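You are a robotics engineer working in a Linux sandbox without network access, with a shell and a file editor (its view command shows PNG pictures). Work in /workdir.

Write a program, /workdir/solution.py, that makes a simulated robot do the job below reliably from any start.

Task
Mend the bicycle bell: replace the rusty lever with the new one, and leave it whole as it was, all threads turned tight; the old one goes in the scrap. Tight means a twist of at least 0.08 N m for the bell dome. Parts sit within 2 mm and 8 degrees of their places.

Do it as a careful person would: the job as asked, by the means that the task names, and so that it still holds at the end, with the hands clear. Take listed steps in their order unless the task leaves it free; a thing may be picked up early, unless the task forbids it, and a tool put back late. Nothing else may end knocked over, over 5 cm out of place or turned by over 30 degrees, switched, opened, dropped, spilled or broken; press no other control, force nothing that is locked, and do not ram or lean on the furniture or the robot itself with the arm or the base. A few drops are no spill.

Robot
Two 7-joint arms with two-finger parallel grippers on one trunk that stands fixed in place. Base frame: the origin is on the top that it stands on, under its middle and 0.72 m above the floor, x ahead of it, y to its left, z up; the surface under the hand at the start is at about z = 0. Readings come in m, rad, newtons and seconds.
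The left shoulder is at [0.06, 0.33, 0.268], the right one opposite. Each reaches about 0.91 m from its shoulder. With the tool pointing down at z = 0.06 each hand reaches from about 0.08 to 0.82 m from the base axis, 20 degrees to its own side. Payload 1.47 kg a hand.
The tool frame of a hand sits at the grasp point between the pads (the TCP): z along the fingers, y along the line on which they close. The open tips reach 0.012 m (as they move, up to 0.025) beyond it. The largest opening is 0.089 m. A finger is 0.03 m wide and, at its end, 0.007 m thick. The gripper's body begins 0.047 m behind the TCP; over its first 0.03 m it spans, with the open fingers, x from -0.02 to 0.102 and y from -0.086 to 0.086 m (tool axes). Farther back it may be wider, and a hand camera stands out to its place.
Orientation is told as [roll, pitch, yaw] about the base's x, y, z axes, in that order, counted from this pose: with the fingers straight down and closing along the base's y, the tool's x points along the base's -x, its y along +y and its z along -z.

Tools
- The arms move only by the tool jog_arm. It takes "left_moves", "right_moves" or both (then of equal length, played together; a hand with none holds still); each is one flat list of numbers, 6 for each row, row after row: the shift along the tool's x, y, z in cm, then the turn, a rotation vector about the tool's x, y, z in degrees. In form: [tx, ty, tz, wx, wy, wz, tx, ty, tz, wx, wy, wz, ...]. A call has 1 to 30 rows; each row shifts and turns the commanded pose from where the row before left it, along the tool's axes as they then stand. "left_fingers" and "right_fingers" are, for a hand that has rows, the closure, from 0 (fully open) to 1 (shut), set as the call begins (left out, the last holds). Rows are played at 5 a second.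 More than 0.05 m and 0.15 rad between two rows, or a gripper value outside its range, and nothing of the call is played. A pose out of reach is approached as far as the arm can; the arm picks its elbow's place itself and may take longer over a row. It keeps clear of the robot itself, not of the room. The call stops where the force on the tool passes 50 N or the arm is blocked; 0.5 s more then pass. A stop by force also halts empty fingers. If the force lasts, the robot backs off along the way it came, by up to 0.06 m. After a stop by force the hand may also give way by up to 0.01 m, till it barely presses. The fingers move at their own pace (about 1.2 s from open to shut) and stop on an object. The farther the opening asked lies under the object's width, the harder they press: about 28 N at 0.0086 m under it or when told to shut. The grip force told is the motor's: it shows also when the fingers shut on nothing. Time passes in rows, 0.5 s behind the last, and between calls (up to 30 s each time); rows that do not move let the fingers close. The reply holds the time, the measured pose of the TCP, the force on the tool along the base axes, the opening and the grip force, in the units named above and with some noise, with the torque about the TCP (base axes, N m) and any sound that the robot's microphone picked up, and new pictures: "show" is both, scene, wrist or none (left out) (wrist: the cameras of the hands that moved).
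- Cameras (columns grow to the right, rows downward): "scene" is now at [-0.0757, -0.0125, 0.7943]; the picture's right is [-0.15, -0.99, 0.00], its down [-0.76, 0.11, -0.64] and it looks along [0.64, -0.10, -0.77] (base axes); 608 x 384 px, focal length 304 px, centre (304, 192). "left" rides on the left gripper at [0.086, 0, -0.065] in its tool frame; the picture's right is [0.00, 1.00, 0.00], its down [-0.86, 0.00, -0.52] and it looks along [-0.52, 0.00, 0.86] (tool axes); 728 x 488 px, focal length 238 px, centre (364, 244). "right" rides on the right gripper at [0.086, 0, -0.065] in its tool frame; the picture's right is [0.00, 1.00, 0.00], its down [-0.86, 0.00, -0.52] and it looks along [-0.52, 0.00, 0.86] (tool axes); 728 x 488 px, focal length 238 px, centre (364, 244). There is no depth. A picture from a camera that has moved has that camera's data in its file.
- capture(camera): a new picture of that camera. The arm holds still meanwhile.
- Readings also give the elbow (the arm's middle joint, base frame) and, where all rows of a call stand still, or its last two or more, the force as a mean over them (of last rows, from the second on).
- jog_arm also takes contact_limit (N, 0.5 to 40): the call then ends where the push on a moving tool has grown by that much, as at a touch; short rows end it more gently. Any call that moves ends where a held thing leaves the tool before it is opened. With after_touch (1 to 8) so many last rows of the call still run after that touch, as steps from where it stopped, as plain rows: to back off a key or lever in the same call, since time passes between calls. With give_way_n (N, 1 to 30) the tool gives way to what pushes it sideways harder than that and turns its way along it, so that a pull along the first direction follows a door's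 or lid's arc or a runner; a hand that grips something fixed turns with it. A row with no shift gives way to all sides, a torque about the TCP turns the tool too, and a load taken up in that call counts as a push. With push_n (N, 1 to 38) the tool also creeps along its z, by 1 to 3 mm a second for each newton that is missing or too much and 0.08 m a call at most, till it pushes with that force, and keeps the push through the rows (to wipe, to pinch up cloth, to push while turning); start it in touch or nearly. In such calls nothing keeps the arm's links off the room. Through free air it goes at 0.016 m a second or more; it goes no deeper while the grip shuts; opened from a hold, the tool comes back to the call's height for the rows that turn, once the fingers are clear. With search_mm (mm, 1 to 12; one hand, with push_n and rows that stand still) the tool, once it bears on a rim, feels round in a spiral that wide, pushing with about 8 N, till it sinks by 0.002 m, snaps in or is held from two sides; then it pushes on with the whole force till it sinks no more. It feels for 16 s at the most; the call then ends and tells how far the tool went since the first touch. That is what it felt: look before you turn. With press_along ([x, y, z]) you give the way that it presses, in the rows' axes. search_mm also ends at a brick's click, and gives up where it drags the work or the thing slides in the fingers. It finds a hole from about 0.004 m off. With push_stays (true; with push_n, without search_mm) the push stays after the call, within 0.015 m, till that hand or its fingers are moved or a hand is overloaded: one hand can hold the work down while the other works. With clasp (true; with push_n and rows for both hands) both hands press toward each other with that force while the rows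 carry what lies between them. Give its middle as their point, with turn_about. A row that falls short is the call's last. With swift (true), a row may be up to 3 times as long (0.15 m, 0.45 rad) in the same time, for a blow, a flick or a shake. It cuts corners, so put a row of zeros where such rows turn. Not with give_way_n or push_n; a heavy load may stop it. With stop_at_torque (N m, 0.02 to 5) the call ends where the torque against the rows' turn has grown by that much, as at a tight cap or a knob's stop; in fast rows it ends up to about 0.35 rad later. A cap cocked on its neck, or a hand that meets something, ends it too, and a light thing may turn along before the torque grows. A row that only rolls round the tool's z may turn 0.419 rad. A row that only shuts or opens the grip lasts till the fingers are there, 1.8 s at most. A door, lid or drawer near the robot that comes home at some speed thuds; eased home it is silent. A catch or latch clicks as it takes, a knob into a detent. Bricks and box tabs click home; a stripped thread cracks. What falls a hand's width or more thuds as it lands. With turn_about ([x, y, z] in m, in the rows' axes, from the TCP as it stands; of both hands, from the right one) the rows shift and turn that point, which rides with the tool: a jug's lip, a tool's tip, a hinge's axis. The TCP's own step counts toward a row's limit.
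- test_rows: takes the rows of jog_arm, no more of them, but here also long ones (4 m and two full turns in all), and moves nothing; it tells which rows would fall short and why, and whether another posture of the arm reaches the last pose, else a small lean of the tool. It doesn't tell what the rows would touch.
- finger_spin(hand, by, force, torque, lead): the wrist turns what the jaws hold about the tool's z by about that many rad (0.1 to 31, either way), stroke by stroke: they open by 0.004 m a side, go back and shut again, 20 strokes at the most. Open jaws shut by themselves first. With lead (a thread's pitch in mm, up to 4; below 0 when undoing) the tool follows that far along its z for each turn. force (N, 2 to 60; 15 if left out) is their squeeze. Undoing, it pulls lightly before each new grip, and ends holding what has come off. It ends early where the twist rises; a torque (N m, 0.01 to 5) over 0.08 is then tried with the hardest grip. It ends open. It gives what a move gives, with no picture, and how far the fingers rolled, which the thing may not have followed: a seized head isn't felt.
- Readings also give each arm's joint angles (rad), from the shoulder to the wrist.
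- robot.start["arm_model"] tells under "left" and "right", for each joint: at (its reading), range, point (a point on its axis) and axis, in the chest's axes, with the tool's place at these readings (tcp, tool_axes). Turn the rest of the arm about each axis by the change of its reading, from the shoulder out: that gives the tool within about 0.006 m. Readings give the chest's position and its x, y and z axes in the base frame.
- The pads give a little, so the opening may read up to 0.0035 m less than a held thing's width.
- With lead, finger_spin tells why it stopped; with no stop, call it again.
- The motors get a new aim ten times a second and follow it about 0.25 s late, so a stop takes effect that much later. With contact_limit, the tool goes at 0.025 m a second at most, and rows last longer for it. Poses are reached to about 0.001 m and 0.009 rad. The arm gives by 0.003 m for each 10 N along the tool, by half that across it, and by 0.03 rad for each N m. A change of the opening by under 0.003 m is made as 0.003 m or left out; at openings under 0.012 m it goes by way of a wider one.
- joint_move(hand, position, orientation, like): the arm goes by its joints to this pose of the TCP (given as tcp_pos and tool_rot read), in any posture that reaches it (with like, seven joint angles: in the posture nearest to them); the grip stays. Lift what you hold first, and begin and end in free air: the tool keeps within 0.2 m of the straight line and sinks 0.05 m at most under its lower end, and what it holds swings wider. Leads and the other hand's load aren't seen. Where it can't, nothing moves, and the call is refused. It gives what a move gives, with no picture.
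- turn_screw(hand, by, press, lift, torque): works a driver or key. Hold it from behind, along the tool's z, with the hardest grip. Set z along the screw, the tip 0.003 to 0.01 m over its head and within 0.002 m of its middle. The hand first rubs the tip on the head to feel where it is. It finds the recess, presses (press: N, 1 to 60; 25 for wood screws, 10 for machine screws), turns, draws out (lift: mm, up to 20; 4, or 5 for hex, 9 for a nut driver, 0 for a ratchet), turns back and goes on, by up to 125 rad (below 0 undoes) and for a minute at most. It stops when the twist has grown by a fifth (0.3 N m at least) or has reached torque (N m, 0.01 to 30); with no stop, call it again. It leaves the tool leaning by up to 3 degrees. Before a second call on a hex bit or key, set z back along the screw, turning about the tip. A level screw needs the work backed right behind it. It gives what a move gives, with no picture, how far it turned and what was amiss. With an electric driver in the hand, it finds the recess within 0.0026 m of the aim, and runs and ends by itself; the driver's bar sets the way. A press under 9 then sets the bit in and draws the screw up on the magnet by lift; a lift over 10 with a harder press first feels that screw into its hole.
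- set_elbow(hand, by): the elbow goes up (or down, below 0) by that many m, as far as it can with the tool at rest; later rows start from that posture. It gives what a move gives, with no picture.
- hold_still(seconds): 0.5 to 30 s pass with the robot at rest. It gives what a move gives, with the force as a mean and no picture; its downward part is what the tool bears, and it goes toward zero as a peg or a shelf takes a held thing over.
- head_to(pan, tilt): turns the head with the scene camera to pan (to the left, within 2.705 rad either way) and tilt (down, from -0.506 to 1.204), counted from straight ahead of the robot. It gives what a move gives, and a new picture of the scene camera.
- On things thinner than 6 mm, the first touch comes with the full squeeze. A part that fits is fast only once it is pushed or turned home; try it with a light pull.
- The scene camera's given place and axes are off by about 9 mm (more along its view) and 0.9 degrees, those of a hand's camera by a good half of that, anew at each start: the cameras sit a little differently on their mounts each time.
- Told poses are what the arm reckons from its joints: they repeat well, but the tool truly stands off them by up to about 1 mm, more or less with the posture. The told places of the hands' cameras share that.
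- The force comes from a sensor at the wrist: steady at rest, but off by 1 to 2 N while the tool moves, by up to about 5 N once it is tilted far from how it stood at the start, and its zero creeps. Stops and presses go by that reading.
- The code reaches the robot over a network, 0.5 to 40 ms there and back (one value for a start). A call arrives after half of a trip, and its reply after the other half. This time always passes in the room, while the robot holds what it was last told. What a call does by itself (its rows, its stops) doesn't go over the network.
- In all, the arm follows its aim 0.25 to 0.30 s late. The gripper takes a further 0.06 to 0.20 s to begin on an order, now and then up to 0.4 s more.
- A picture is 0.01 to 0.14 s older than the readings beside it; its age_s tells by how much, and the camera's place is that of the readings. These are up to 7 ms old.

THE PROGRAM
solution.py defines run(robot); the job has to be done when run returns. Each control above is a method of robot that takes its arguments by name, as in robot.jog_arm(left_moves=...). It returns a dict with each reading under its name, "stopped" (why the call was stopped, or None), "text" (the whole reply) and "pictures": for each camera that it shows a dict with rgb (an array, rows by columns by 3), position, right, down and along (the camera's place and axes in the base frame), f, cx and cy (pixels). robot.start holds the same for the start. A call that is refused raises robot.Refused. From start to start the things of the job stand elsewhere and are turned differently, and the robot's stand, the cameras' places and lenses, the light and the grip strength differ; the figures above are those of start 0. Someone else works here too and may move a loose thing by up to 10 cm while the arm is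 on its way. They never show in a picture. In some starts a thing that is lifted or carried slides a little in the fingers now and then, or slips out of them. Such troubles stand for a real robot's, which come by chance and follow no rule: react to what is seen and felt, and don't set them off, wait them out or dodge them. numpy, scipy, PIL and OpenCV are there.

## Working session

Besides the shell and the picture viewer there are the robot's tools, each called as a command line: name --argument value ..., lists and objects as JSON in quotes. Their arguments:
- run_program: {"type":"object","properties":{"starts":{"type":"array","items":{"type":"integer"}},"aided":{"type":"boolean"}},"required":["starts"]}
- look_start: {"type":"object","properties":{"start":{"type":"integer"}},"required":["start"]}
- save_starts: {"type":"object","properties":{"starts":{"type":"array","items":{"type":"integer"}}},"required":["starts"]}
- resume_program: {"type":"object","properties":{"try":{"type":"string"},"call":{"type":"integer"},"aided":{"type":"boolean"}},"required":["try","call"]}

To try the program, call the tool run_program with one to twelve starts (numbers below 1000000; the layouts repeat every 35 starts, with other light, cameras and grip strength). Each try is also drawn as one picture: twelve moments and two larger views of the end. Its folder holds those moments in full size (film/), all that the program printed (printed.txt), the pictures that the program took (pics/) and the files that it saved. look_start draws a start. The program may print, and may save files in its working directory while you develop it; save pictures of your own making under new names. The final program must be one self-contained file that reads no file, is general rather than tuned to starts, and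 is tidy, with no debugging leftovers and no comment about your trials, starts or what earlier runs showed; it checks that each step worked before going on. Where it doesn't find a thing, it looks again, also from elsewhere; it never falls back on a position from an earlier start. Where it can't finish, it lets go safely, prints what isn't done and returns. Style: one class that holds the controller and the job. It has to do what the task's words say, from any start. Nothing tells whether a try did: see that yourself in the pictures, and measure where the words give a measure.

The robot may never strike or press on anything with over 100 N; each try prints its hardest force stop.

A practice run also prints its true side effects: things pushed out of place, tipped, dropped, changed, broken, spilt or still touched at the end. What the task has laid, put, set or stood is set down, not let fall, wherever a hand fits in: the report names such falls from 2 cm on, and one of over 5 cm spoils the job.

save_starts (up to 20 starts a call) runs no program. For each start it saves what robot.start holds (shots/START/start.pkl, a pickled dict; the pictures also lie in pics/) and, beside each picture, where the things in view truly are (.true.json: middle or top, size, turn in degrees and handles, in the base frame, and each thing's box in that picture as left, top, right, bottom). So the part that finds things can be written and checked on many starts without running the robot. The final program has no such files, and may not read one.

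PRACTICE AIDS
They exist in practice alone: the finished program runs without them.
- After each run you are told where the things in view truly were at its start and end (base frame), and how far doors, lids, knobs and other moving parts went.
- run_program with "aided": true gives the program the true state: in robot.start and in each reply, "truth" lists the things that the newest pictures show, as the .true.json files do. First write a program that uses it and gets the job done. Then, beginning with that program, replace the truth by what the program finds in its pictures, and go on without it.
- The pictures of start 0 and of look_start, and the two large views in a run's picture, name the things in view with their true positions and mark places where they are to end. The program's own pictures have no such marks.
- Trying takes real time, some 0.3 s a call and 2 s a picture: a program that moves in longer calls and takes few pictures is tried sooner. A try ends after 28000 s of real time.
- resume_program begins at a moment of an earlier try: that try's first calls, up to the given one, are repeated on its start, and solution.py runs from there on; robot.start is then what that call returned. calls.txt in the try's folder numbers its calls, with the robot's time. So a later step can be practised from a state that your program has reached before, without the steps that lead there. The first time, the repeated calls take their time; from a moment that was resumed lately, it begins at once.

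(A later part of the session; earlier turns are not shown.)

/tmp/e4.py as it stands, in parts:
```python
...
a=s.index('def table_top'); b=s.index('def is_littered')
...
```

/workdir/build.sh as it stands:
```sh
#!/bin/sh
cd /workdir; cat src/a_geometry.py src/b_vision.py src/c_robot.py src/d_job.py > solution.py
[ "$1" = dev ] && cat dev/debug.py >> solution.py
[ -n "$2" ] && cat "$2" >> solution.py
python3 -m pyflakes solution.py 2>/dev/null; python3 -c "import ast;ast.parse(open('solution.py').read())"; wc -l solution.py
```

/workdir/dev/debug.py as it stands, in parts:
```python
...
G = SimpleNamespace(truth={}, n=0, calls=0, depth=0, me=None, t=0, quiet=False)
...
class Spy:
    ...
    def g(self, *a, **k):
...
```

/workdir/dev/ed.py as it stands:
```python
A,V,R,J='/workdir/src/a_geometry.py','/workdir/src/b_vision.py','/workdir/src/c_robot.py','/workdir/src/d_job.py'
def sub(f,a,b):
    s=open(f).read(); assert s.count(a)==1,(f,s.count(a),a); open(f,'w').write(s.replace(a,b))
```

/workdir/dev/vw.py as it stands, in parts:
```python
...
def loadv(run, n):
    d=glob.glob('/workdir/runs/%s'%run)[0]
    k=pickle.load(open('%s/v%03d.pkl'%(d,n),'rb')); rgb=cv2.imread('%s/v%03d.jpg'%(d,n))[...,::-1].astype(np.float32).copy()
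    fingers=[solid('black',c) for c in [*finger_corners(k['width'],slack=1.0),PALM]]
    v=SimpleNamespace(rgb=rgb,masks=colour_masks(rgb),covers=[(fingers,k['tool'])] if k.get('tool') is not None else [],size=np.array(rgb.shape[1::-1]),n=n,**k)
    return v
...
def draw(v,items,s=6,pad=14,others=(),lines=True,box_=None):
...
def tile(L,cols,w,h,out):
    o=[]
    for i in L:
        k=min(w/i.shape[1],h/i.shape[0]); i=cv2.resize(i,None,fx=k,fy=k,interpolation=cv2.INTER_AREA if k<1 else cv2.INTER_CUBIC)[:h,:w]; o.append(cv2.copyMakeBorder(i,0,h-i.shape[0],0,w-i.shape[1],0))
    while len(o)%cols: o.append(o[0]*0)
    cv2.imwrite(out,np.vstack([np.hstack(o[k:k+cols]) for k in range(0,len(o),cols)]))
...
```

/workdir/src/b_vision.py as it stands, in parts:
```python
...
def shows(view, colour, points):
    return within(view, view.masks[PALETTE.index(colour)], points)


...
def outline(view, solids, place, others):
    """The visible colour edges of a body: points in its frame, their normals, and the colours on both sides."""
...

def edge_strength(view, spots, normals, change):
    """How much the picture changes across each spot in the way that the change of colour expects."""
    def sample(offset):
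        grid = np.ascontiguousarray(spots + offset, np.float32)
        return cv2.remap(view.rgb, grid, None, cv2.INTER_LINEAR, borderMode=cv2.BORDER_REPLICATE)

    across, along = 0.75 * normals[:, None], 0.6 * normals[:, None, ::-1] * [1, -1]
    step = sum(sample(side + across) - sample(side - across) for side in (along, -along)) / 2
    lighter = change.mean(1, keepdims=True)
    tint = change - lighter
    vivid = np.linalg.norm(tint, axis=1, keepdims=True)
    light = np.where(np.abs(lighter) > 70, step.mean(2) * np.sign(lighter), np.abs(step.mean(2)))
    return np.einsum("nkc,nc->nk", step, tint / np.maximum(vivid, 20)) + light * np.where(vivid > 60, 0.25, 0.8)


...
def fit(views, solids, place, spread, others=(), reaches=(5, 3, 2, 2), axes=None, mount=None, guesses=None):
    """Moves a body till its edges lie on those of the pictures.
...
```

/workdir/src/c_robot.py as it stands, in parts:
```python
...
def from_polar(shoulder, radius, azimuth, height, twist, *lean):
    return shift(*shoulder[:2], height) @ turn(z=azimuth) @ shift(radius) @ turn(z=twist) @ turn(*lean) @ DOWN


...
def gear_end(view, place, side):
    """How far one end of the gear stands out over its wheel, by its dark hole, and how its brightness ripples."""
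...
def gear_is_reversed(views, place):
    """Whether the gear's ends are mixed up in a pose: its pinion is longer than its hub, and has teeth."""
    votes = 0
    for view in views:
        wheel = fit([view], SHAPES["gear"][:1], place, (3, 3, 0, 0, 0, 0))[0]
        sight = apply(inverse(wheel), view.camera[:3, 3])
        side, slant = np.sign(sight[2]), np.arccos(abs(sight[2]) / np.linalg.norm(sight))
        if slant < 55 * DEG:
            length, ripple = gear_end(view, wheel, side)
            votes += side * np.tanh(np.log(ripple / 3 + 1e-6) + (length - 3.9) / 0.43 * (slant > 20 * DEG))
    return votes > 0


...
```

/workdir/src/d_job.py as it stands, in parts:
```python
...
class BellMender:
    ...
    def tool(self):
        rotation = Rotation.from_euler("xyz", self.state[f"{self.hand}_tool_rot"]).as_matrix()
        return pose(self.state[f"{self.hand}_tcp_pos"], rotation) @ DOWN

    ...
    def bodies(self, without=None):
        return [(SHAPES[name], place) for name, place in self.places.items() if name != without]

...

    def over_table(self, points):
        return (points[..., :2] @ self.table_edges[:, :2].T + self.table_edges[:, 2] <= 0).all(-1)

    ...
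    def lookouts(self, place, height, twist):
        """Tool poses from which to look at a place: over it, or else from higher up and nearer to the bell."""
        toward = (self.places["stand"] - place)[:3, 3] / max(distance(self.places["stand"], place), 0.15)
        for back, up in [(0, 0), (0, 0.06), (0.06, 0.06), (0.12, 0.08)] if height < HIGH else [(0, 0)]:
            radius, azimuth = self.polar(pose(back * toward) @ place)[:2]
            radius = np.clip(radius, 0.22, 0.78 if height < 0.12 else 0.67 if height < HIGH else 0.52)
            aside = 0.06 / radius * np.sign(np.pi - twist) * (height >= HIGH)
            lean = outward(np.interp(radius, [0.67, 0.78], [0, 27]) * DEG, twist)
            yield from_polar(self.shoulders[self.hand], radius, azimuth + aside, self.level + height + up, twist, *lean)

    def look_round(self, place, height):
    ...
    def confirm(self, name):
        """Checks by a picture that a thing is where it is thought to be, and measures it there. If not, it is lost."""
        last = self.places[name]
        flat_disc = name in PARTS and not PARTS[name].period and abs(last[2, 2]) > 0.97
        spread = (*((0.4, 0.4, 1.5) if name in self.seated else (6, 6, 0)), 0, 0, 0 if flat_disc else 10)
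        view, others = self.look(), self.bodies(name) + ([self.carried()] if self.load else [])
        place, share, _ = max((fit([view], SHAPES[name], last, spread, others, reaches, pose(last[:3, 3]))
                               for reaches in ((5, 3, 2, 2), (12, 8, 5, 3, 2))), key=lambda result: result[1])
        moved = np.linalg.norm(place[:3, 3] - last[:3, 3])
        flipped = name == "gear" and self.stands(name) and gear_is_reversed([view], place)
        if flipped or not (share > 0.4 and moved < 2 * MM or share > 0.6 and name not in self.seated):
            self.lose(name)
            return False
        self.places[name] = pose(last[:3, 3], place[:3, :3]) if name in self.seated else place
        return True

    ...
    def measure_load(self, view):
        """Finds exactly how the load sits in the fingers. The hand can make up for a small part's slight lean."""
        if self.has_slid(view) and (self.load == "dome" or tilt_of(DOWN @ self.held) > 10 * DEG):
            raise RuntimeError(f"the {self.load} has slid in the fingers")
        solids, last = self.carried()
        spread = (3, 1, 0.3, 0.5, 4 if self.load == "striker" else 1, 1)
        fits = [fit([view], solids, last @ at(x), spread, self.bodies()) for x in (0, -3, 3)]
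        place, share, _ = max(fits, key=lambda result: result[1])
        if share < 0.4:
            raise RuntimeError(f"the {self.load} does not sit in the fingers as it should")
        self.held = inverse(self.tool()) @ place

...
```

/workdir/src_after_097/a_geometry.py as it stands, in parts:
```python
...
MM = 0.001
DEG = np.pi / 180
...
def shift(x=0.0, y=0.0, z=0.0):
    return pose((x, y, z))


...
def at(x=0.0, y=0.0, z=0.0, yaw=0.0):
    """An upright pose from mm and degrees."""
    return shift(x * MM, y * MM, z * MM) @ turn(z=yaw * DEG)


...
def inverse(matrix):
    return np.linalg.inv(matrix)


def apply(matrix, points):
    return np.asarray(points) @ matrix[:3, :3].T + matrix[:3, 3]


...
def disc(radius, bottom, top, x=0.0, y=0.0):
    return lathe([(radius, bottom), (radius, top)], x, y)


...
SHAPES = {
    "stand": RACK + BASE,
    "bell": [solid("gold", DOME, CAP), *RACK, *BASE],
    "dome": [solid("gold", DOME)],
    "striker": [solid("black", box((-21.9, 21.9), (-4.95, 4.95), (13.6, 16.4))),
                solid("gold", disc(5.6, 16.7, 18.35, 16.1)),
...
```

```bash
cd /workdir; python3 - <<'E'
exec(open('/workdir/dev/ed.py').read())
sub(V,'''def edge_strength(view, spots, normals, change):''','''def visibility(view, solids, place, others):
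    """The share of a body's outline that can be expected to show: little of what lies in glare does."""
    glare = shows(view, "glare", apply(place, outline(view, solids, place, others)[0]))
    return 1 - 0.8 * glare.sum() / max(len(glare), 1)


def edge_strength(view, spots, normals, change):''')
sub(J,'''        moved = np.linalg.norm(place[:3, 3] - last[:3, 3])
''','''        share /= visibility(view, SHAPES[name], place, others)
        moved = np.linalg.norm(place[:3, 3] - last[:3, 3])
''')
sub(J,'''        if share < 0.4:
            raise RuntimeError(f"the {self.load} does not sit''','''        if share < 0.4 * visibility(view, solids, place, self.bodies()):
            raise RuntimeError(f"the {self.load} does not sit''')
sub(J,'''        """Tool poses from which to look at a place: over it, or else from higher up and nearer to the bell."""
''','''        """Tool poses from which to look at a place: over it, or else from higher up and nearer to the bell.

        The low ones keep over the table: what is beside that is not known.
        """
''')
sub(J,'''            yield from_polar(self.shoulders[self.hand], radius, azimuth + aside, self.level + height + up, twist, *lean)
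''','''            tool = from_polar(self.shoulders[self.hand], radius, azimuth + aside, self.level + height + up, twist, *lean)
            if height + up > 0.12 or self.over_table(tool[:3, 3], margin=0.06):
                yield tool
''')
sub(J,'''    def over_table(self, points):
        return (points[..., :2] @ self.table_edges[:, :2].T + self.table_edges[:, 2] <= 0).all(-1)''','''    def over_table(self, points, margin=0.0):
        return (points[..., :2] @ self.table_edges[:, :2].T + self.table_edges[:, 2] <= -margin).all(-1)''')
E
awk 'length>120' src/*.py; grep -n "stop\|Stop" runs/100_start506/log.txt | cut -c1-260 | head
```

```text
            tool = from_polar(self.shoulders[self.hand], radius, azimuth + aside, self.level + height + up, twist, *lean)
39:  39   63.0      . r jog_a 13 {'contact_limit': 2} (550.2 -70.1 121.3 y-109.8 t0.1) F [-0.1 -0.2  0.6] Tz 0.01 w0.0 el 3 stopped in row 8 (right hand): F changed by as much as was asked; the commanded pose now lies on the row's line, as far along as the too
78:  50   79.3       . r jog_a 4 {'contact_limit': 2.5} (550.7 -69.9 96.2 y-65.4 t0.1) F [-0.4  0.   0.3] Tz 0.01 w57.6 el 11 stopped in row 3 (right hand): F changed by as much as was asked; the commanded pose now lies on the row's line, as far along as the t
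81:  53   84.6       . r jog_a 4 {'contact_limit': 2.5} (550.7 -69.8 96.5 y-65.0 t0.0) F [-0.2 -0.5  0.1] Tz 0.02 w57.6 el 12 stopped in row 3 (right hand): F changed by as much as was asked; the commanded pose now lies on the row's line, as far along as the t
85:  57   90.5       . r jog_a 4 {'contact_limit': 2.5} (550.6 -70.2 96.9 y-65.2 t0.3) F [ 0.3 -0.4  0.2] Tz 0.02 w57.6 el 12 stopped in row 4 (right hand): F changed by as much as was asked; the commanded pose now lies on the row's line, as far along as the t
88:  60   95.8       . r jog_a 4 {'contact_limit': 2.5} (550.6 -70.1 96.9 y-64.9 t0.2) F [ 0.2 -0.7  0.1] Tz 0.02 w57.6 el 12 stopped in row 3 (right hand): F changed by as much as was asked; the commanded pose now lies on the row's line, as far along as the t
92:  64  101.8       . r jog_a 4 {'contact_limit': 2.5} (550.6 -70.2 97.0 y-65.0 t0.3) F [-0.2 -0.6  0.1] Tz -0.01 w57.6 el 12 stopped in row 4 (right hand): F changed by as much as was asked; the commanded pose now lies on the row's line, as far along as the 
96:  68  107.7       . r jog_a 4 {'contact_limit': 2.5} (550.8 -70.5 97.3 y-64.6 t0.3) F [ 0.4 -1.2  0. ] Tz 0.02 w57.6 el 14 stopped in row 3 (right hand): F changed by as much as was asked; the commanded pose now lies on the row's line, as far along as the t
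100:  72  113.7       . r jog_a 4 {'contact_limit': 2.5} (550.7 -69.9 97.3 y-64.5 t0.3) F [-0.2  1.2  0.4] Tz 0.02 w57.6 el 14 stopped in row 3 (right hand): F changed by as much as was asked; the commanded pose now lies on the row's line, as far along as the 
104:  76  120.0       . r jog_a 4 {'contact_limit': 2.5} (550.6 -69.6 97.0 y-65.1 t0.3) F [-0.5 -0.3  0.1] Tz 0.01 w57.6 el 13 stopped in row 4 (right hand): F changed by as much as was asked; the commanded pose now lies on the row's line, as far along as the 
108:  80  125.7       . r jog_a 4 {'contact_limit': 2.5} (550.8 -70.5 96.7 y-64.9 t0.1) F [0.6 0.1 0.6] Tz 0.01 w57.6 el 13 stopped in row 3 (right hand): F changed by as much as was asked; the commanded pose now lies on the row's line, as far along as the too
```

```bash
cd /workdir; python3 - <<'E'
exec(open('/workdir/dev/ed.py').read())
sub(J,'''            tool = from_polar(self.shoulders[self.hand], radius, azimuth + aside, self.level + height + up, twist, *lean)
            if height + up > 0.12 or self.over_table(tool[:3, 3], margin=0.06):
                yield tool
''','''            tool = from_polar(self.shoulders[self.hand], radius, azimuth + aside, height + up, twist, *lean)
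            if height + up > 0.12 or self.over_table(tool[:3, 3], margin=0.06):
                yield shift(z=self.level) @ tool
''')
E
awk 'length>120' src/*.py; cat dev/verdict.py | head -50; cat dev/hl.sh; ./build.sh dev
```

```text
import sys,glob,pickle,re,numpy as np
w=lambda a,p:(a+p/2)%p-p/2
for d in sorted(sum((glob.glob('/workdir/runs/%s_start*'%r) for r in sys.argv[1:]),[]),key=lambda d:(d.split('/')[-1][:3],int(d.split('start')[1]))):
    fs=sorted(glob.glob(d+'/v[0-9][0-9][0-9].pkl'))
    if not fs: continue
    first={}
    for f in fs:
        k=pickle.load(open(f,'rb'))
        for n,t in k['truth'].items(): first.setdefault(n,t)
    last=k['truth']; out=[]; bad=False
    for n,m,p in (('new lever','rusty lever',360),('double gear','double gear',360),('striker','striker',180),('bell dome','bell dome',360)):
        if n not in last or m not in first: out.append(n[:4]+' ?'); bad=True; continue
        e=np.linalg.norm(np.subtract(last[n]['centre'],first[m]['centre']))*1000; a=w(last[n]['yaw']-first[m]['yaw'],p); t=last[n]['tilt']
        out.append('%s %.0fmm y%+.0f t%d'%(n.split()[-1][:3],e,a,t)); bad|=e>2.1 or t>4 or (abs(a)>6 and n in('new lever','striker'))
    L=open(d+'/log.txt').read().strip().split('\n')
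    mis=[l[8:].strip('.\n') for l in open(d+'/printed.txt') if l.startswith(('Mishap','Not done','CRASH'))]
    s=int(d.split('start')[1])
    print(d.split('/')[-1],'L%d'%(s%35),'BAD' if bad else 'ok ',L[-1].split()[0],' | '.join(out) if bad or '-v' in sys.argv else out[1].split()[2],'; '.join(mis)[:200])
#!/bin/sh
# hl.sh RUNDIR FROM TO [WIDTH] : high-level log (search / righting)
awk -v a=$2 -v b=$3 '$1>=a && $1<=b' /workdir/runs/$1/log.txt | grep -E "INJECT|RAISE|clues|recognise|is at|FETCH|slid by|LITTER|MOVED|CRASH|END|grip is|set with" | grep -v "MOVED leaflet.*-135\|RAISE \(take\|set_aside\|install\|scrap\|screw_down\|lay_down\|pick\|fetch\) " | sed -E "s/  */ /g; s/^ ?([0-9]+) [0-9.]+/\1/; s/\.[0-9]\b//g; s/, /,/g" | cut -c1-${4:-150}
1953 solution.py
```

run_program --starts '[506,317,1400,1401]' --aided true

```text
start 506: the program ran to its end; ended at 1639 s after 1061 calls; force stops 0; side effects: none; picture: runs/103_start506/film.png
truly, at the start (base frame, m): new lever middle [0.299, 0.052, 0.007], turned -108.0 degrees; bell dome middle [0.55, -0.07, 0.084], turned 0.0 degrees; rusty lever middle [0.544, -0.098, 0.073], turned 0.0 degrees; bikebell scrap top [0.81, -0.06, 0.004], turned 0.0 degrees; leaflet middle [0.652, 0.216, 0.133], turned -10.0 degrees
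truly, at the end (base frame, m): new lever middle [0.544, -0.097, 0.073], turned 0.0 degrees; double gear middle [0.565, -0.073, 0.072], turned 1.0 degrees; striker middle [0.55, -0.07, 0.075], turned 1.0 degrees; bell dome middle [0.55, -0.07, 0.084], turned 2.0 degrees; rusty lever middle [0.815, -0.058, 0.011], turned 40.0 degrees; bikebell scrap top [0.81, -0.06, 0.004], turned 0.0 degrees; scrap middle [0.81, -0.06, 0.012], turned 0.0 degrees; leaflet middle [0.652, 0.216, 0.133], turned -10.0 degrees
Mishap: the striker slipped out of the fingers.
Mishap: the striker slipped out of the fingers.
Mishap: the gear does not stand where it was put.
Mishap: the new lever slipped out of the fingers.
Mishap: the dome has slid in the fingers.
The bell is mended and the rusty lever is in the scrap.

start 317: the program ran to its end; ended at 447 s after 294 calls; force stops 0; side effects: none; picture: runs/103_start317/film.png
truly, at the start (base frame, m): new lever middle [0.538, 0.09, 0.007], turned -49.0 degrees; bell dome middle [0.509, 0.269, 0.084], turned 45.0 degrees; rusty lever middle [0.525, 0.245, 0.073], turned 45.0 degrees; bikebell scrap top [0.686, 0.46, 0.004], turned 45.0 degrees; leaflet middle [0.365, 0.476, 0.133], turned 58.0 degrees; scrap middle [0.686, 0.46, 0.012], turned 45.0 degrees
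truly, at the end (base frame, m): new lever middle [0.524, 0.245, 0.073], turned 44.0 degrees; bell dome middle [0.509, 0.269, 0.084], turned 50.0 degrees; rusty lever middle [0.686, 0.46, 0.011], turned -21.0 degrees; bikebell scrap top [0.686, 0.46, 0.004], turned 45.0 degrees; leaflet middle [0.365, 0.476, 0.133], turned 58.0 degrees; scrap middle [0.686, 0.46, 0.012], turned 45.0 degrees
The bell is mended and the rusty lever is in the scrap.

start 1400: the program ran to its end; ended at 434 s after 282 calls; force stops 0; side effects: none; picture: runs/103_start1400/film.png
truly, at the start (base frame, m): new lever middle [0.392, -0.171, 0.007], turned 112.0 degrees; bell dome middle [0.55, -0.07, 0.084], turned 0.0 degrees; rusty lever middle [0.544, -0.098, 0.073], turned 0.0 degrees; bikebell scrap top [0.81, -0.06, 0.004], turned 0.0 degrees; leaflet middle [0.628, 0.165, 0.133], turned 5.0 degrees
truly, at the end (base frame, m): new lever middle [0.544, -0.098, 0.073], turned -1.0 degrees; bell dome middle [0.55, -0.07, 0.084], turned 7.0 degrees; rusty lever middle [0.813, -0.059, 0.011], turned -11.0 degrees; bikebell scrap top [0.81, -0.06, 0.004], turned 0.0 degrees; leaflet middle [0.628, 0.165, 0.133], turned 5.0 degrees; scrap middle [0.81, -0.06, 0.012], turned 0.0 degrees
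The bell is mended and the rusty lever is in the scrap.

start 1401: the program ran to its end; ended at 450 s after 301 calls; force stops 0; side effects: none; picture: runs/103_start1401/film.png
truly, at the start (base frame, m): new lever middle [0.214, -0.208, 0.007], turned -155.0 degrees; bell dome middle [0.28, -0.3, 0.084], turned -90.0 degrees; rusty lever middle [0.252, -0.294, 0.073], turned -90.0 degrees; bikebell scrap top [0.29, -0.56, 0.004], turned -90.0 degrees; scrap middle [0.29, -0.56, 0.012], turned -90.0 degrees; leaflet middle [0.56, -0.322, 0.133], turned -75.0 degrees
truly, at the end (base frame, m): new lever middle [0.252, -0.294, 0.073], turned -90.0 degrees; bell dome middle [0.28, -0.3, 0.084], turned -85.0 degrees; rusty lever middle [0.288, -0.56, 0.011], turned -150.0 degrees; bikebell scrap top [0.29, -0.56, 0.004], turned -90.0 degrees; leaflet middle [0.56, -0.322, 0.133], turned -75.0 degrees; scrap middle [0.29, -0.56, 0.012], turned -90.0 degrees
The bell is mended and the rusty lever is in the scrap.
```

```bash
cd /workdir; sh dev/hl.sh 103_start506 0 1100 170 | head -90
```

```text
40 clues tray 0.86(813 -59 0 y0 t0) 0.30(755 -63 0 y170 t0) TRUE [0.81,-0.06,0.012] y0 t0
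40 clues new lever 0.51(306 53 0 y140 t0) 0.31(937 -171 0 y-20 t0) 0.30(914 -105 0 y30 t0) TRUE [0.299,0.052,0.007] y-108 t0
95 slid by [0 0 -1 -3 4 -0] TRUE [0.558,-0.18,0.049] y-53 t1
114 RAISE reach_spot the striker slipped out of the fingers
135 clues striker 0.53(505 130 18 y0 t0) 0.16(743 -74 0 y90 t0) 0.07(309 -404 0 y0 t0) TRUE [0.506,0.129,0.009] y166 t180
137 MOVED leaflet [0.652,0.216,0.133] -10 0 -> [0.45,0.551,0.133] -180 0
138 MOVED leaflet [0.45,0.551,0.133] -180 0 -> [0.652,0.216,0.133] -10 0
138 MOVED leaflet [0.652,0.216,0.133] -10 0 -> [0.45,0.551,0.133] -180 0
139 MOVED leaflet [0.45,0.551,0.133] -180 0 -> [0.652,0.216,0.133] -10 0
139 MOVED leaflet [0.652,0.216,0.133] -10 0 -> [0.45,0.551,0.133] -180 0
140 MOVED leaflet [0.45,0.551,0.133] -180 0 -> [0.652,0.216,0.133] -10 0
144 MOVED leaflet [0.652,0.216,0.133] -10 0 -> [0.45,0.551,0.133] -180 0
145 MOVED leaflet [0.45,0.551,0.133] -180 0 -> [0.652,0.216,0.133] -10 0
145 MOVED leaflet [0.652,0.216,0.133] -10 0 -> [0.45,0.551,0.133] -180 0
146 MOVED leaflet [0.45,0.551,0.133] -180 0 -> [0.652,0.216,0.133] -10 0
146 MOVED leaflet [0.652,0.216,0.133] -10 0 -> [0.45,0.551,0.133] -180 0
147 MOVED leaflet [0.45,0.551,0.133] -180 0 -> [0.652,0.216,0.133] -10 0
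147 MOVED leaflet [0.652,0.216,0.133] -10 0 -> [0.45,0.551,0.133] -180 0
148 MOVED leaflet [0.45,0.551,0.133] -180 0 -> [0.652,0.216,0.133] -10 0
148 MOVED leaflet [0.652,0.216,0.133] -10 0 -> [0.45,0.551,0.133] -180 0
149 MOVED leaflet [0.45,0.551,0.133] -180 0 -> [0.652,0.216,0.133] -10 0
149 MOVED leaflet [0.652,0.216,0.133] -10 0 -> [0.45,0.551,0.133] -180 0
149 recognise [17,18,19,20] 0.95 (506 129 18 y166 t0)
149 is at (506 129 18 y166 t0) tilt 180 mid (506 129 9 y0 t0) False TRUE [0.506,0.129,0.009] y166 t180
149 FETCH striker
150 MOVED leaflet [0.45,0.551,0.133] -180 0 -> [0.652,0.216,0.133] -10 0
150 MOVED leaflet [0.652,0.216,0.133] -10 0 -> [0.45,0.551,0.133] -180 0
151 MOVED leaflet [0.45,0.551,0.133] -180 0 -> [0.652,0.216,0.133] -10 0
151 MOVED leaflet [0.652,0.216,0.133] -10 0 -> [0.45,0.551,0.133] -180 0
152 MOVED leaflet [0.45,0.551,0.133] -180 0 -> [0.652,0.216,0.133] -10 0
152 MOVED leaflet [0.652,0.216,0.133] -10 0 -> [0.45,0.551,0.133] -180 0
153 MOVED leaflet [0.45,0.551,0.133] -180 0 -> [0.652,0.216,0.133] -10 0
153 MOVED leaflet [0.652,0.216,0.133] -10 0 -> [0.45,0.551,0.133] -180 0
154 MOVED leaflet [0.45,0.551,0.133] -180 0 -> [0.652,0.216,0.133] -10 0
154 MOVED leaflet [0.652,0.216,0.133] -10 0 -> [0.45,0.551,0.133] -180 0
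155 MOVED leaflet [0.45,0.551,0.133] -180 0 -> [0.652,0.216,0.133] -10 0
155 MOVED leaflet [0.652,0.216,0.133] -10 0 -> [0.45,0.551,0.133] -180 0
156 MOVED leaflet [0.45,0.551,0.133] -180 0 -> [0.652,0.216,0.133] -10 0
156 MOVED leaflet [0.652,0.216,0.133] -10 0 -> [0.45,0.551,0.133] -180 0
157 MOVED leaflet [0.45,0.551,0.133] -180 0 -> [0.652,0.216,0.133] -10 0
157 MOVED leaflet [0.652,0.216,0.133] -10 0 -> [0.45,0.551,0.133] -180 0
158 MOVED leaflet [0.45,0.551,0.133] -180 0 -> [0.652,0.216,0.133] -10 0
158 MOVED leaflet [0.652,0.216,0.133] -10 0 -> [0.45,0.551,0.133] -180 0
159 MOVED leaflet [0.45,0.551,0.133] -180 0 -> [0.652,0.216,0.133] -10 0
169 MOVED striker [0.402,-0.124,0.015] 32 108 -> [0.405,-0.13,0.005] 20 84
188 recognise [23,24,25,26] 0.83 (408 -139 5 y-160 t83)
188 is at (408 -139 5 y-160 t83) tilt 84 mid (403 -127 6 y0 t0) False TRUE [0.405,-0.13,0.005] y20 t84
188 FETCH striker
205 slid by [0 -2 -2 -2 -0 -0] TRUE [0.399,-0.118,0.048] y31 t1
207 RAISE reach_spot the striker slipped out of the fingers
227 clues striker 0.36(471 -121 5 y-60 t83) 0.23(291 -402 3 y-90 t38) 0.09(733 -87 3 y0 t38) TRUE [0.463,-0.127,0.005] y-60 t84
242 recognise [33,34,35,36] 0.83 (471 -121 5 y-60 t83)
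242 is at (471 -121 5 y-60 t83) tilt 84 mid (459 -129 6 y0 t0) False TRUE [0.463,-0.127,0.005] y-60 t84
242 FETCH striker
255 slid by [0 -3 0 -7 -0 0] TRUE [0.48,-0.163,0.044] y-158 t41
261 MOVED striker [0.481,-0.165,0.009] -158 42 -> [0.483,-0.167,0.005] -164 84
279 recognise [40,41,42,43] 0.79 (486 -176 5 y-164 t83)
279 is at (486 -176 5 y-164 t83) tilt 84 mid (482 -165 6 y0 t0) False TRUE [0.483,-0.167,0.005] y-164 t84
279 FETCH striker
297 MOVED striker [0,-0.16,0.012] 26 12 -> [0.399,-0.158,0.009] 25 3
355 recognise [53,54,55,56] 0.48 (440 1 0 y-173 t0)
370 clues gear 0.83(544 -5 3 y180 t43) 0.76(641 -1 3 y-120 t43) 0.65(392 -383 3 y30 t43) TRUE [0.44,0,0.006] y15 t0
385 recognise [61,62,63,64] 0.16 (567 -54 66 y-0 t0)
400 recognise [65,66,67,68] 0.00 None
415 recognise [69,70,71,72] 0.40 (515 -93 3 y161 t43)
429 clues gear 0.85(132 -263 10 y-90 t90) 0.77(556 -3 10 y30 t90) 0.64(900 -108 10 y-120 t90) TRUE [0.44,0,0.006] y15 t0
447 recognise [77,78,79,80] 0.00 None
466 recognise [81,82,83,84] 0.00 None
481 recognise [85,86,87,88] 0.27 (533 -89 66 y6 t0)
496 clues gear 0.91(158 -292 3 y120 t43) 0.83(490 -286 3 y-90 t43) 0.77(631 -134 10 y60 t90) TRUE [0.44,0,0.006] y15 t0
514 recognise [93,94,95,96] 0.00 None
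529 recognise [97,98,99,100] 0.00 None
544 recognise [101,102,103,104] 0.00 None
557 MOVED leaflet [0.652,0.216,0.133] -10 0 -> [0.45,0.551,0.133] -180 0
558 MOVED leaflet [0.45,0.551,0.133] -180 0 -> [0.652,0.216,0.133] -10 0
558 MOVED leaflet [0.652,0.216,0.133] -10 0 -> [0.45,0.551,0.133] -180 0
558 recognise [105,106,107,108] 0.00 None
559 MOVED leaflet [0.45,0.551,0.133] -180 0 -> [0.652,0.216,0.133] -10 0
559 MOVED leaflet [0.652,0.216,0.133] -10 0 -> [0.45,0.551,0.133] -180 0
560 MOVED leaflet [0.45,0.551,0.133] -180 0 -> [0.652,0.216,0.133] -10 0
574 clues gear 0.58(521 -44 10 y-90 t90) 0.56(524 -103 10 y-30 t90) 0.50(468 -20 10 y120 t90) TRUE [0.44,0,0.006] y15 t0
591 recognise [113,114,115,116] 0.28 (520 -88 16 y53 t90)
606 recognise [117,118,119,120] 0.39 (441 -1 0 y-178 t14)
620 clues gear 0.84(559 -0 10 y30 t90) 0.53(523 28 10 y-150 t90) 0.46(608 -104 10 y-120 t90) TRUE [0.44,0,0.006] y15 t0
637 recognise [125,126,127,128] 0.03 (561 4 10 y135 t90)
653 recognise [129,130,131,132] 0.01 (553 -18 10 y-60 t90)
668 recognise [133,134,135,136] 0.18 (572 -69 78 y-4 t0)
683 recognise [137,138,139,140] 0.22 (578 -100 12 y5 t0)
697 clues gear 0.88(912 -99 10 y0 t90) 0.84(810 -189 3 y150 t43) 0.81(688 -124 10 y150 t90) TRUE [0.44,0,0.006] y15 t0
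714 recognise [145,146,147,148] 0.00 None
```

```bash
cd /workdir; sed -i 's/grep -v "MOVED leaflet.\*-135/grep -v "MOVED leaflet/' dev/hl.sh; sh dev/hl.sh 103_start506 714 1100 150 | head -40; awk '$1>=325 && $1<=341' runs/103_start506/log.txt | grep -v "MOVED leaf" | grep "fit gear\|CONFIRM\|look\|-> confirm" | tail -6 | cut -c1-170
python3 - <<'E'
exec(open('dev/vw.py').read())
L=[]
for n in (52,53,54,55,56):
    v=loadv('103_start506',n); L.append(draw(v,[(SHAPES['gear'],at(440,0,0))],s=5,pad=25,lines=False))
tile(L,5,300,300,'/tmp/a.png')
E
```

```text
714 recognise [145,146,147,148] 0.00 None
729 recognise [149,150,151,152] 0.00 None
744 recognise [153,154,155,156] 0.02 (737 -152 10 y-88 t90)
777 recognise [161,162,163,164] 0.78 (439 0 1 y-173 t0)
777 is at (439 0 1 y178 t0) tilt 1 mid (439 0 7 y0 t0) False TRUE [0.44,0,0.006] y15 t0
798 MOVED rusty lever [0.811,-0.059,0.016] 42 25 -> [0.815,-0.058,0.011] 40 0
833 clues new lever 0.51(395 -12 5 y-90 t90) 0.43(435 -30 0 y150 t0) 0.30(941 -208 14 y101 t90) TRUE [0.388,-0.023,0.011] y89 t90
848 recognise [174,175,176,177] 0.69 (396 -13 5 y-91 t90)
848 is at (396 -13 5 y-91 t90) tilt 90 mid (389 -21 12 y0 t0) False TRUE [0.388,-0.023,0.011] y89 t90
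848 FETCH new lever
862 slid by [-1 0 2 -4 -0 -1] TRUE [0.42,-0.121,0.06] y-42 t10
868 MOVED new lever [0.419,-0.122,0.025] -42 12 -> [0.417,-0.135,0.007] -98 0
888 recognise [182,183,184,185] 0.77 (428 -133 0 y151 t0)
888 is at (428 -133 0 y151 t0) tilt 0 mid (417 -135 7 y0 t0) False TRUE [0.417,-0.135,0.007] y-98 t0
942 slid by [-0 -0 0 0 3 0] TRUE [0.55,-0.07,0.079] y0 t2
966 slid by [-1 -0 -3 -0 1 0] TRUE [0.55,-0.07,0.114] y-6 t0
966 RAISE measure_load the dome has slid in the fingers
1061 END real 1509 s cpu 260
 328  500.9       fit gear v51 share 0.27 (442.3 0.4 29.0 y178.5 t20.7) moved [0.5 -0.2 0.5 -0.0 -2.7 -0.0]  TRUE [0.438, 0.0, 0.041] y15.0 t1
 333  509.8    CONFIRM gear
 334  509.8       look v52
 334  509.8       fit gear v52 share 0.38 (440.2 0.6 0.1 y178.4 t0.0) moved [0.7 0.1 0.0 0.0 0.0 -0.0]  TRUE [0.44, 0.0, 0.006] y15.0 t0
 334  509.8       fit gear v52 share 0.36 (440.2 0.6 0.1 y178.4 t0.0) moved [0.7 0.1 0.0 0.0 0.0 -0.0]  TRUE [0.44, 0.0, 0.006] y15.0 t0
 334  509.8     -> confirm False
```

View /tmp/a.png

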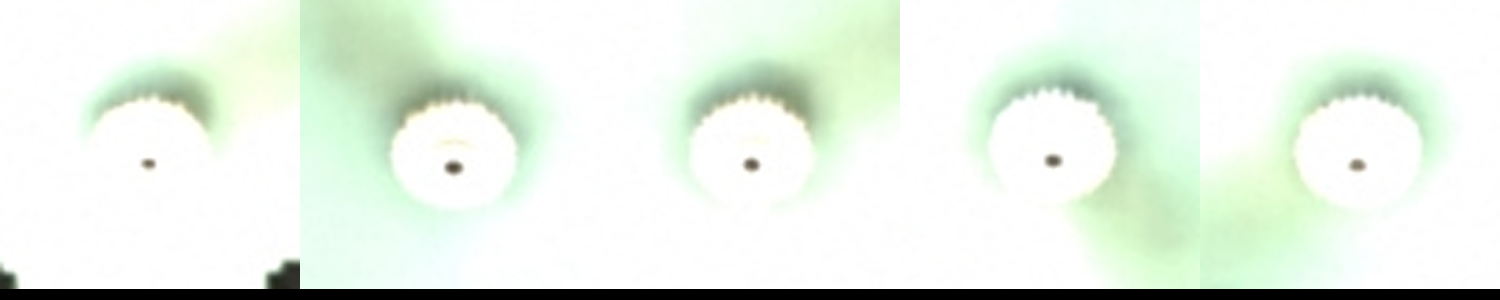

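```bash
cd /workdir; python3 - <<'E'
exec(open('dev/vw.py').read())
for n in (52,53,54,55,56,117,118,119,120,161,162):
    v=loadv('103_start506',n); place=at(440,0.3,0)
    wheel = fit([v], SHAPES["gear"][:1], place, (3, 3, 0, 0, 0, 0))[0]
    sight = apply(inverse(wheel), v.camera[:3, 3])
    side, slant = np.sign(sight[2]), np.arccos(abs(sight[2]) / np.linalg.norm(sight))
    print(n,side,round(slant/DEG),np.round(gear_end(v,wheel,side),2),gear_is_reversed([v],place),round(visibility(v,SHAPES['gear'],place,[]),2), shows(v,'glare',apply(wheel,np.array(disc(3.9,12,12))*MM)).mean())
E
```

```text
52 1.0 30 [5.8  0.17] True 0.49 1.0
53 1.0 30 [1.9  0.36] False 0.59 1.0
54 1.0 31 [4.9  0.22] False 0.51 1.0
55 1.0 30 [3.   0.18] False 0.51 1.0
56 1.0 30 [4.3  0.19] False 0.43 1.0
117 1.0 37 [4.5  0.33] False 0.55 1.0
118 1.0 40 [2.2  0.21] False 0.51 1.0
119 1.0 27 [5.4  0.13] True 0.48 1.0
120 1.0 20 [2.5  0.27] False 0.43 1.0
161 1.0 31 [3.7  0.39] False 1.0 0.0
162 1.0 32 [2.7 0.4] False 0.73 1.0
```

```bash
cd /workdir; python3 - <<'E'
exec(open('/workdir/dev/ed.py').read())
sub(R,'''            votes += side * np.tanh(np.log(ripple / 3 + 1e-6) + (length - 3.9) / 0.43 * (slant > 20 * DEG))
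''','''            measurable = slant > 20 * DEG and visibility(view, SHAPES["gear"], wheel, []) > 0.6
            votes += side * np.tanh(np.log(ripple / 3 + 1e-6) + (length - 3.9) / 0.43 * measurable)
''')
E
awk 'length>120' src/*.py; cat dev/x_slip.py | head -40
python3 - <<'E'
exec(open('/workdir/dev/vw.py').read())
# brightness distribution of the table over runs
import collections
out=[]
for d in sorted(glob.glob('runs/*_start*')):
    if not os.path.exists(d+'/v000.jpg'): continue
    im=cv2.imread(d+'/v000.jpg')[...,::-1].astype('f4')
    p=im[60:240,240:490]; g=p[...,1]; m=(p[...,1]>=p[...,0])&(g>100)
    out.append((float(np.median(g[m])),float((g[m]>248).mean()),os.path.basename(d)))
a=np.array([o[0] for o in out]); print(len(a),np.percentile(a,[0,1,5,25,50,75,95,99,100]))
out.sort(); print([(o[0],o[2]) for o in out[:6]]); print([(o[0],round(o[1],2),o[2]) for o in out[-12:]])
E
```

```text
# ---- dev: make the hand lose its load at some random moments
F = SimpleNamespace(rng=None, plan={}, count={})
_follow = BellMender.follow
def follow(self, path, opening):
    if F.rng is None:
        F.rng = np.random.default_rng(int(self.robot.start['pictures']['scene']['rgb'].astype('int64').sum()) + SEED)
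        carries = [('dome', 0), ('striker', 0), ('gear', 0), ('rusty lever', 0), ('new lever', 0), ('gear', 1), ('striker', 1), ('dome', 1)]
        F.plan = {carries[i] for i in F.rng.choice(8, DROPS, replace=False)}; log('PLAN', F.plan)
    key = (self.load, int(self.load != 'new lever' and 'new lever' in self.seated))
    if self.load and key in F.plan:
        F.plan.discard(key); k = int(F.rng.integers(1, len(path))) if len(path) > 1 else 1
        _follow(self, path[:k], opening)
        name, self.load = self.load, None
        log('INJECT', name, P(self.tool() @ self.held)); print('INJECT', name)
        self.jog(self.rows(path[k:k + 2] or [self.tool()]), opening=self.grip.opening + .005)
        self.stay(2); self.load = name
        self.stay(opening=self.grip.shut)
    _follow(self, path, opening)
BellMender.follow = follow
SEED, DROPS, CAP_CALLS = 8, 3, 1600
336 [132.   141.35 149.   169.   186.   205.25 233.   254.   255.  ]
[(132.0, '035_start56'), (141.0, '027_start3'), (141.0, '033_start3'), (141.0, '040_start85'), (142.0, '016_start0'), (142.0, '022_start3')]
[(238.0, 0.13, '085_start1216'), (240.0, 0.31, '053_start241'), (240.0, 0.39, '060_start250'), (241.0, 0.38, '065_start1027'), (245.0, 0.42, '093_start1227'), (248.0, 0.49, '062_start276'), (253.0, 0.63, '093_start1244'), (254.0, 0.82, '062_start317'), (254.0, 0.82, '063_start317'), (254.0, 0.84, '103_start317'), (255.0, 0.93, '100_start506'), (255.0, 0.94, '103_start506')]
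```

```bash
cd /workdir; cat > dev/x_gain.py <<'E'

# ---- dev: over- or underexpose the main hand's camera
EXP = SimpleNamespace(gain=None)
_view_of = view_of
def view_of(picture, carrier=np.eye(4), mount=None, covers=()):
    if mount is not None and G.me.hand == G.me.main_hand:
        rgb = np.asarray(picture['rgb'], np.float32)
        if EXP.gain is None:
            p = rgb[60:240, 240:490]; g = p[..., 1]; m = (g >= p[..., 0]) & (g > 100)
            target = TARGETS[int(rgb.sum()) % len(TARGETS)]
            EXP.gain = target / np.median(g[m]); print('GAIN', target, round(float(EXP.gain), 2))
        picture = dict(picture, rgb=np.clip(rgb * EXP.gain, 0, 255))
    return _view_of(picture, carrier, mount, covers)
TARGETS = (265, 275, 285, 110)
E
./build.sh dev dev/x_gain.py
```

```text
1968 solution.py
```

run_program --starts '[1402,1403,1404,1405,1406,1407,1408,1409,1410,1411,1412,1427]' --aided true

```text
start 1402: the program ran to its end; ended at 453 s after 294 calls; force stops 0; side effects: none; picture: runs/104_start1402/film.png
truly, at the start (base frame, m): new lever middle [0.538, 0.09, 0.007], turned -49.0 degrees; bell dome middle [0.509, 0.269, 0.084], turned 45.0 degrees; rusty lever middle [0.525, 0.245, 0.073], turned 45.0 degrees; bikebell scrap top [0.686, 0.46, 0.004], turned 45.0 degrees; leaflet middle [0.365, 0.476, 0.133], turned 58.0 degrees
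truly, at the end (base frame, m): new lever middle [0.525, 0.245, 0.073], turned 45.0 degrees; bell dome middle [0.509, 0.269, 0.084], turned 49.0 degrees; rusty lever middle [0.688, 0.459, 0.011], turned -20.0 degrees; bikebell scrap top [0.686, 0.46, 0.004], turned 45.0 degrees; leaflet middle [0.365, 0.476, 0.133], turned 58.0 degrees; scrap middle [0.686, 0.46, 0.012], turned 45.0 degrees
GAIN 265 1.26
The bell is mended and the rusty lever is in the scrap.

start 1403: the program ran to its end; ended at 478 s after 324 calls; force stops 0; side effects: none; picture: runs/104_start1403/film.png
truly, at the start (base frame, m): new lever middle [0.344, -0.134, 0.007], turned -54.0 degrees; bell dome middle [0.28, -0.3, 0.084], turned -90.0 degrees; rusty lever middle [0.252, -0.294, 0.073], turned -90.0 degrees; bikebell scrap top [0.29, -0.56, 0.004], turned -90.0 degrees; leaflet middle [0.573, -0.303, 0.133], turned -82.0 degrees; scrap middle [0.29, -0.56, 0.012], turned -90.0 degrees
truly, at the end (base frame, m): new lever middle [0.252, -0.294, 0.073], turned -90.0 degrees; bell dome middle [0.28, -0.3, 0.084], turned -40.0 degrees; rusty lever middle [0.288, -0.559, 0.011], turned -151.0 degrees; bikebell scrap top [0.29, -0.56, 0.004], turned -90.0 degrees; leaflet middle [0.573, -0.303, 0.133], turned -82.0 degrees; scrap middle [0.29, -0.56, 0.012], turned -90.0 degrees
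GAIN 265 1.59
Mishap: the fingers did not get hold of the dome.
The bell is mended and the rusty lever is in the scrap.

start 1404: the program ran to its end; ended at 442 s after 290 calls; force stops 0; side effects: none; picture: runs/104_start1404/film.png
truly, at the start (base frame, m): new lever middle [0.282, -0.171, 0.007], turned -70.0 degrees; bell dome middle [0.28, -0.3, 0.084], turned -90.0 degrees; rusty lever middle [0.252, -0.294, 0.073], turned -90.0 degrees; bikebell scrap top [0.29, -0.56, 0.004], turned -90.0 degrees; leaflet middle [0.515, -0.215, 0.133], turned -92.0 degrees; scrap middle [0.29, -0.56, 0.012], turned -90.0 degrees
truly, at the end (base frame, m): new lever middle [0.252, -0.294, 0.073], turned -90.0 degrees; bell dome middle [0.28, -0.3, 0.084], turned -85.0 degrees; rusty lever middle [0.289, -0.559, 0.011], turned -150.0 degrees; bikebell scrap top [0.29, -0.56, 0.004], turned -90.0 degrees; leaflet middle [0.515, -0.215, 0.133], turned -92.0 degrees; scrap middle [0.29, -0.56, 0.012], turned -90.0 degrees
GAIN 265 1.33
The bell is mended and the rusty lever is in the scrap.

start 1405: the program ran to its end; ended at 452 s after 292 calls; force stops 0; side effects: none; picture: runs/104_start1405/film.png
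truly, at the start (base frame, m): new lever middle [0.559, -0.186, 0.007], turned 148.0 degrees; bell dome middle [0.55, -0.07, 0.084], turned 0.0 degrees; rusty lever middle [0.544, -0.098, 0.073], turned 0.0 degrees; bikebell scrap top [0.81, -0.06, 0.004], turned 0.0 degrees; leaflet middle [0.626, 0.211, 0.133], turned -14.0 degrees
truly, at the end (base frame, m): new lever middle [0.544, -0.098, 0.073], turned -1.0 degrees; bell dome middle [0.55, -0.07, 0.084], turned 1.0 degrees; rusty lever middle [0.814, -0.058, 0.011], turned -11.0 degrees; bikebell scrap top [0.81, -0.06, 0.004], turned 0.0 degrees; leaflet middle [0.626, 0.211, 0.133], turned -14.0 degrees; scrap middle [0.81, -0.06, 0.012], turned 0.0 degrees
GAIN 265 1.32
The bell is mended and the rusty lever is in the scrap.

start 1406: the program ran to its end; ended at 441 s after 285 calls; force stops 0; side effects: none; picture: runs/104_start1406/film.png
truly, at the start (base frame, m): new lever middle [0.632, 0.147, 0.007], turned -18.0 degrees; bell dome middle [0.509, 0.269, 0.084], turned 45.0 degrees; rusty lever middle [0.525, 0.245, 0.073], turned 45.0 degrees; bikebell scrap top [0.686, 0.46, 0.004], turned 45.0 degrees; leaflet middle [0.368, 0.444, 0.133], turned 55.0 degrees; scrap middle [0.686, 0.46, 0.012], turned 45.0 degrees
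truly, at the end (base frame, m): new lever middle [0.525, 0.245, 0.073], turned 43.0 degrees; bell dome middle [0.509, 0.269, 0.084], turned 46.0 degrees; rusty lever middle [0.685, 0.46, 0.011], turned 69.0 degrees; bikebell scrap top [0.686, 0.46, 0.004], turned 45.0 degrees; leaflet middle [0.368, 0.444, 0.133], turned 55.0 degrees; scrap middle [0.686, 0.46, 0.012], turned 45.0 degrees
GAIN 265 1.23
The bell is mended and the rusty lever is in the scrap.

start 1407: the program ran to its end; ended at 431 s after 285 calls; force stops 0; side effects: none; picture: runs/104_start1407/film.png
truly, at the start (base frame, m): new lever middle [0.587, -0.165, 0.007], turned 2.0 degrees; bell dome middle [0.55, -0.07, 0.084], turned 0.0 degrees; rusty lever middle [0.544, -0.098, 0.073], turned 0.0 degrees; bikebell scrap top [0.81, -0.06, 0.004], turned 0.0 degrees; leaflet middle [0.644, 0.253, 0.133], turned 8.0 degrees
truly, at the end (base frame, m): new lever middle [0.544, -0.098, 0.073], turned 0.0 degrees; bell dome middle [0.55, -0.07, 0.084], turned 4.0 degrees; rusty lever middle [0.814, -0.058, 0.011], turned 39.0 degrees; bikebell scrap top [0.81, -0.06, 0.004], turned 0.0 degrees; scrap middle [0.81, -0.06, 0.012], turned 0.0 degrees; leaflet middle [0.644, 0.253, 0.133], turned 8.0 degrees
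GAIN 265 1.33
The bell is mended and the rusty lever is in the scrap.

start 1408: the program ran to its end; ended at 1267 s after 1300 calls; force stops 0; side effects: none; picture: runs/104_start1408/film.png
truly, at the start (base frame, m): new lever middle [0.185, -0.336, 0.007], turned 172.0 degrees; bell dome middle [0.28, -0.3, 0.084], turned -90.0 degrees; rusty lever middle [0.252, -0.294, 0.073], turned -90.0 degrees; bikebell scrap top [0.29, -0.56, 0.004], turned -90.0 degrees; scrap middle [0.29, -0.56, 0.012], turned -90.0 degrees; leaflet middle [0.529, -0.359, 0.133], turned -88.0 degrees
truly, at the end (base frame, m): new lever middle [0.185, -0.336, 0.007], turned 172.0 degrees; bell dome middle [0.28, -0.3, 0.084], turned -90.0 degrees; rusty lever middle [0.252, -0.294, 0.073], turned -90.0 degrees; bikebell scrap top [0.29, -0.56, 0.004], turned -90.0 degrees
GAIN 265 1.72
Mishap: the tray was not found.
Mishap: the tray was not found.
Mishap: the tray was not found.
Mishap: the tray was not found.
Mishap: the tray was not found.
CRASH Cap('too many calls')

start 1409: the program ran to its end; ended at 1455 s after 1300 calls; force stops 0; side effects: none; picture: runs/104_start1409/film.png
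truly, at the start (base frame, m): new lever middle [0.156, -0.311, 0.007], turned -177.0 degrees; bell dome middle [0.28, -0.3, 0.084], turned -90.0 degrees; rusty lever middle [0.252, -0.294, 0.073], turned -90.0 degrees; bikebell scrap top [0.29, -0.56, 0.004], turned -90.0 degrees; scrap middle [0.29, -0.56, 0.012], turned -90.0 degrees; leaflet middle [0.475, -0.264, 0.133], turned -95.0 degrees
truly, at the end (base frame, m): new lever middle [0.156, -0.311, 0.007], turned -177.0 degrees; bell dome middle [0.28, -0.3, 0.084], turned -90.0 degrees; rusty lever middle [0.252, -0.294, 0.073], turned -90.0 degrees; bikebell scrap top [0.29, -0.56, 0.004], turned -90.0 degrees; scrap middle [0.29, -0.56, 0.012], turned -90.0 degrees; leaflet middle [0.475, -0.264, 0.133], turned -95.0 degrees
GAIN 265 1.87
Mishap: the tray was not found.
Mishap: the stand does not look as it should.
Mishap: the stand does not look as it should.
Mishap: the stand does not look as it should.
Mishap: the stand does not look as it should.
Mishap: the stand does not look as it should.
Mishap: the stand does not look as it should.
Mishap: the stand does not look as it should.
CRASH Cap('too many calls')

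start 1410: the program ran to its end; ended at 431 s after 286 calls; force stops 0; side effects: none; picture: runs/104_start1410/film.png
truly, at the start (base frame, m): new lever middle [0.522, 0.028, 0.007], turned -62.0 degrees; bell dome middle [0.55, -0.07, 0.084], turned 0.0 degrees; rusty lever middle [0.544, -0.098, 0.073], turned 0.0 degrees; bikebell scrap top [0.81, -0.06, 0.004], turned 0.0 degrees; leaflet middle [0.638, 0.235, 0.133], turned -7.0 degrees
truly, at the end (base frame, m): new lever middle [0.544, -0.098, 0.073], turned 0.0 degrees; bell dome middle [0.55, -0.07, 0.084], turned -27.0 degrees; rusty lever middle [0.813, -0.059, 0.011], turned -11.0 degrees; bikebell scrap top [0.81, -0.06, 0.004], turned 0.0 degrees; scrap middle [0.81, -0.06, 0.012], turned 0.0 degrees; leaflet middle [0.638, 0.235, 0.133], turned -7.0 degrees
GAIN 265 1.43
The bell is mended and the rusty lever is in the scrap.

start 1411: the program ran to its end; ended at 1282 s after 1300 calls; force stops 0; side effects: none; picture: runs/104_start1411/film.png
truly, at the start (base frame, m): new lever middle [0.165, -0.176, 0.007], turned 25.0 degrees; bell dome middle [0.28, -0.3, 0.084], turned -90.0 degrees; rusty lever middle [0.252, -0.294, 0.073], turned -90.0 degrees; bikebell scrap top [0.29, -0.56, 0.004], turned -90.0 degrees; leaflet middle [0.548, -0.291, 0.133], turned -91.0 degrees; scrap middle [0.29, -0.56, 0.012], turned -90.0 degrees
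truly, at the end (base frame, m): new lever middle [0.165, -0.176, 0.007], turned 25.0 degrees; bell dome middle [0.28, -0.3, 0.084], turned -90.0 degrees; rusty lever middle [0.252, -0.294, 0.073], turned -90.0 degrees; bikebell scrap top [0.29, -0.56, 0.004], turned -90.0 degrees
GAIN 265 1.52
Mishap: the tray was not found.
Mishap: the tray was not found.
Mishap: the tray was not found.
Mishap: the tray was not found.
Mishap: the tray was not found.
CRASH Cap('too many calls')

start 1412: the program ran to its end; ended at 552 s after 346 calls; force stops 0; side effects: none; picture: runs/104_start1412/film.png
truly, at the start (base frame, m): new lever middle [0.379, 0.0, 0.007], turned 48.0 degrees; bell dome middle [0.55, -0.07, 0.084], turned 0.0 degrees; rusty lever middle [0.544, -0.098, 0.073], turned 0.0 degrees; bikebell scrap top [0.81, -0.06, 0.004], turned 0.0 degrees; leaflet middle [0.64, 0.242, 0.133], turned -4.0 degrees
truly, at the end (base frame, m): new lever middle [0.544, -0.098, 0.073], turned -1.0 degrees; bell dome middle [0.55, -0.07, 0.084], turned -25.0 degrees; rusty lever middle [0.813, -0.058, 0.011], turned -10.0 degrees; bikebell scrap top [0.81, -0.06, 0.004], turned 0.0 degrees; scrap middle [0.81, -0.06, 0.012], turned 0.0 degrees; leaflet middle [0.64, 0.242, 0.133], turned -4.0 degrees
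GAIN 265 1.37
Mishap: the gear slipped out of the fingers.
Mishap: the dome is not where it was.
The bell is mended and the rusty lever is in the scrap.

start 1427: the program ran to its end; ended at 534 s after 335 calls; force stops 0; side effects: none; picture: runs/104_start1427/film.png
truly, at the start (base frame, m): new lever middle [0.551, -0.063, 0.007], turned 119.0 degrees; bell dome middle [0.438, 0.127, 0.084], turned 45.0 degrees; rusty lever middle [0.454, 0.104, 0.073], turned 45.0 degrees; bikebell scrap top [0.615, 0.318, 0.004], turned 45.0 degrees; leaflet middle [0.212, 0.237, 0.133], turned 43.0 degrees
truly, at the end (base frame, m): new lever middle [0.454, 0.104, 0.073], turned 45.0 degrees; bell dome middle [0.438, 0.127, 0.084], turned 65.0 degrees; rusty lever middle [0.614, 0.318, 0.011], turned 76.0 degrees; bikebell scrap top [0.615, 0.318, 0.004], turned 45.0 degrees; leaflet middle [0.212, 0.237, 0.133], turned 43.0 degrees; scrap middle [0.615, 0.318, 0.012], turned 45.0 degrees
GAIN 265 1.6
The bell is mended and the rusty lever is in the scrap.
```

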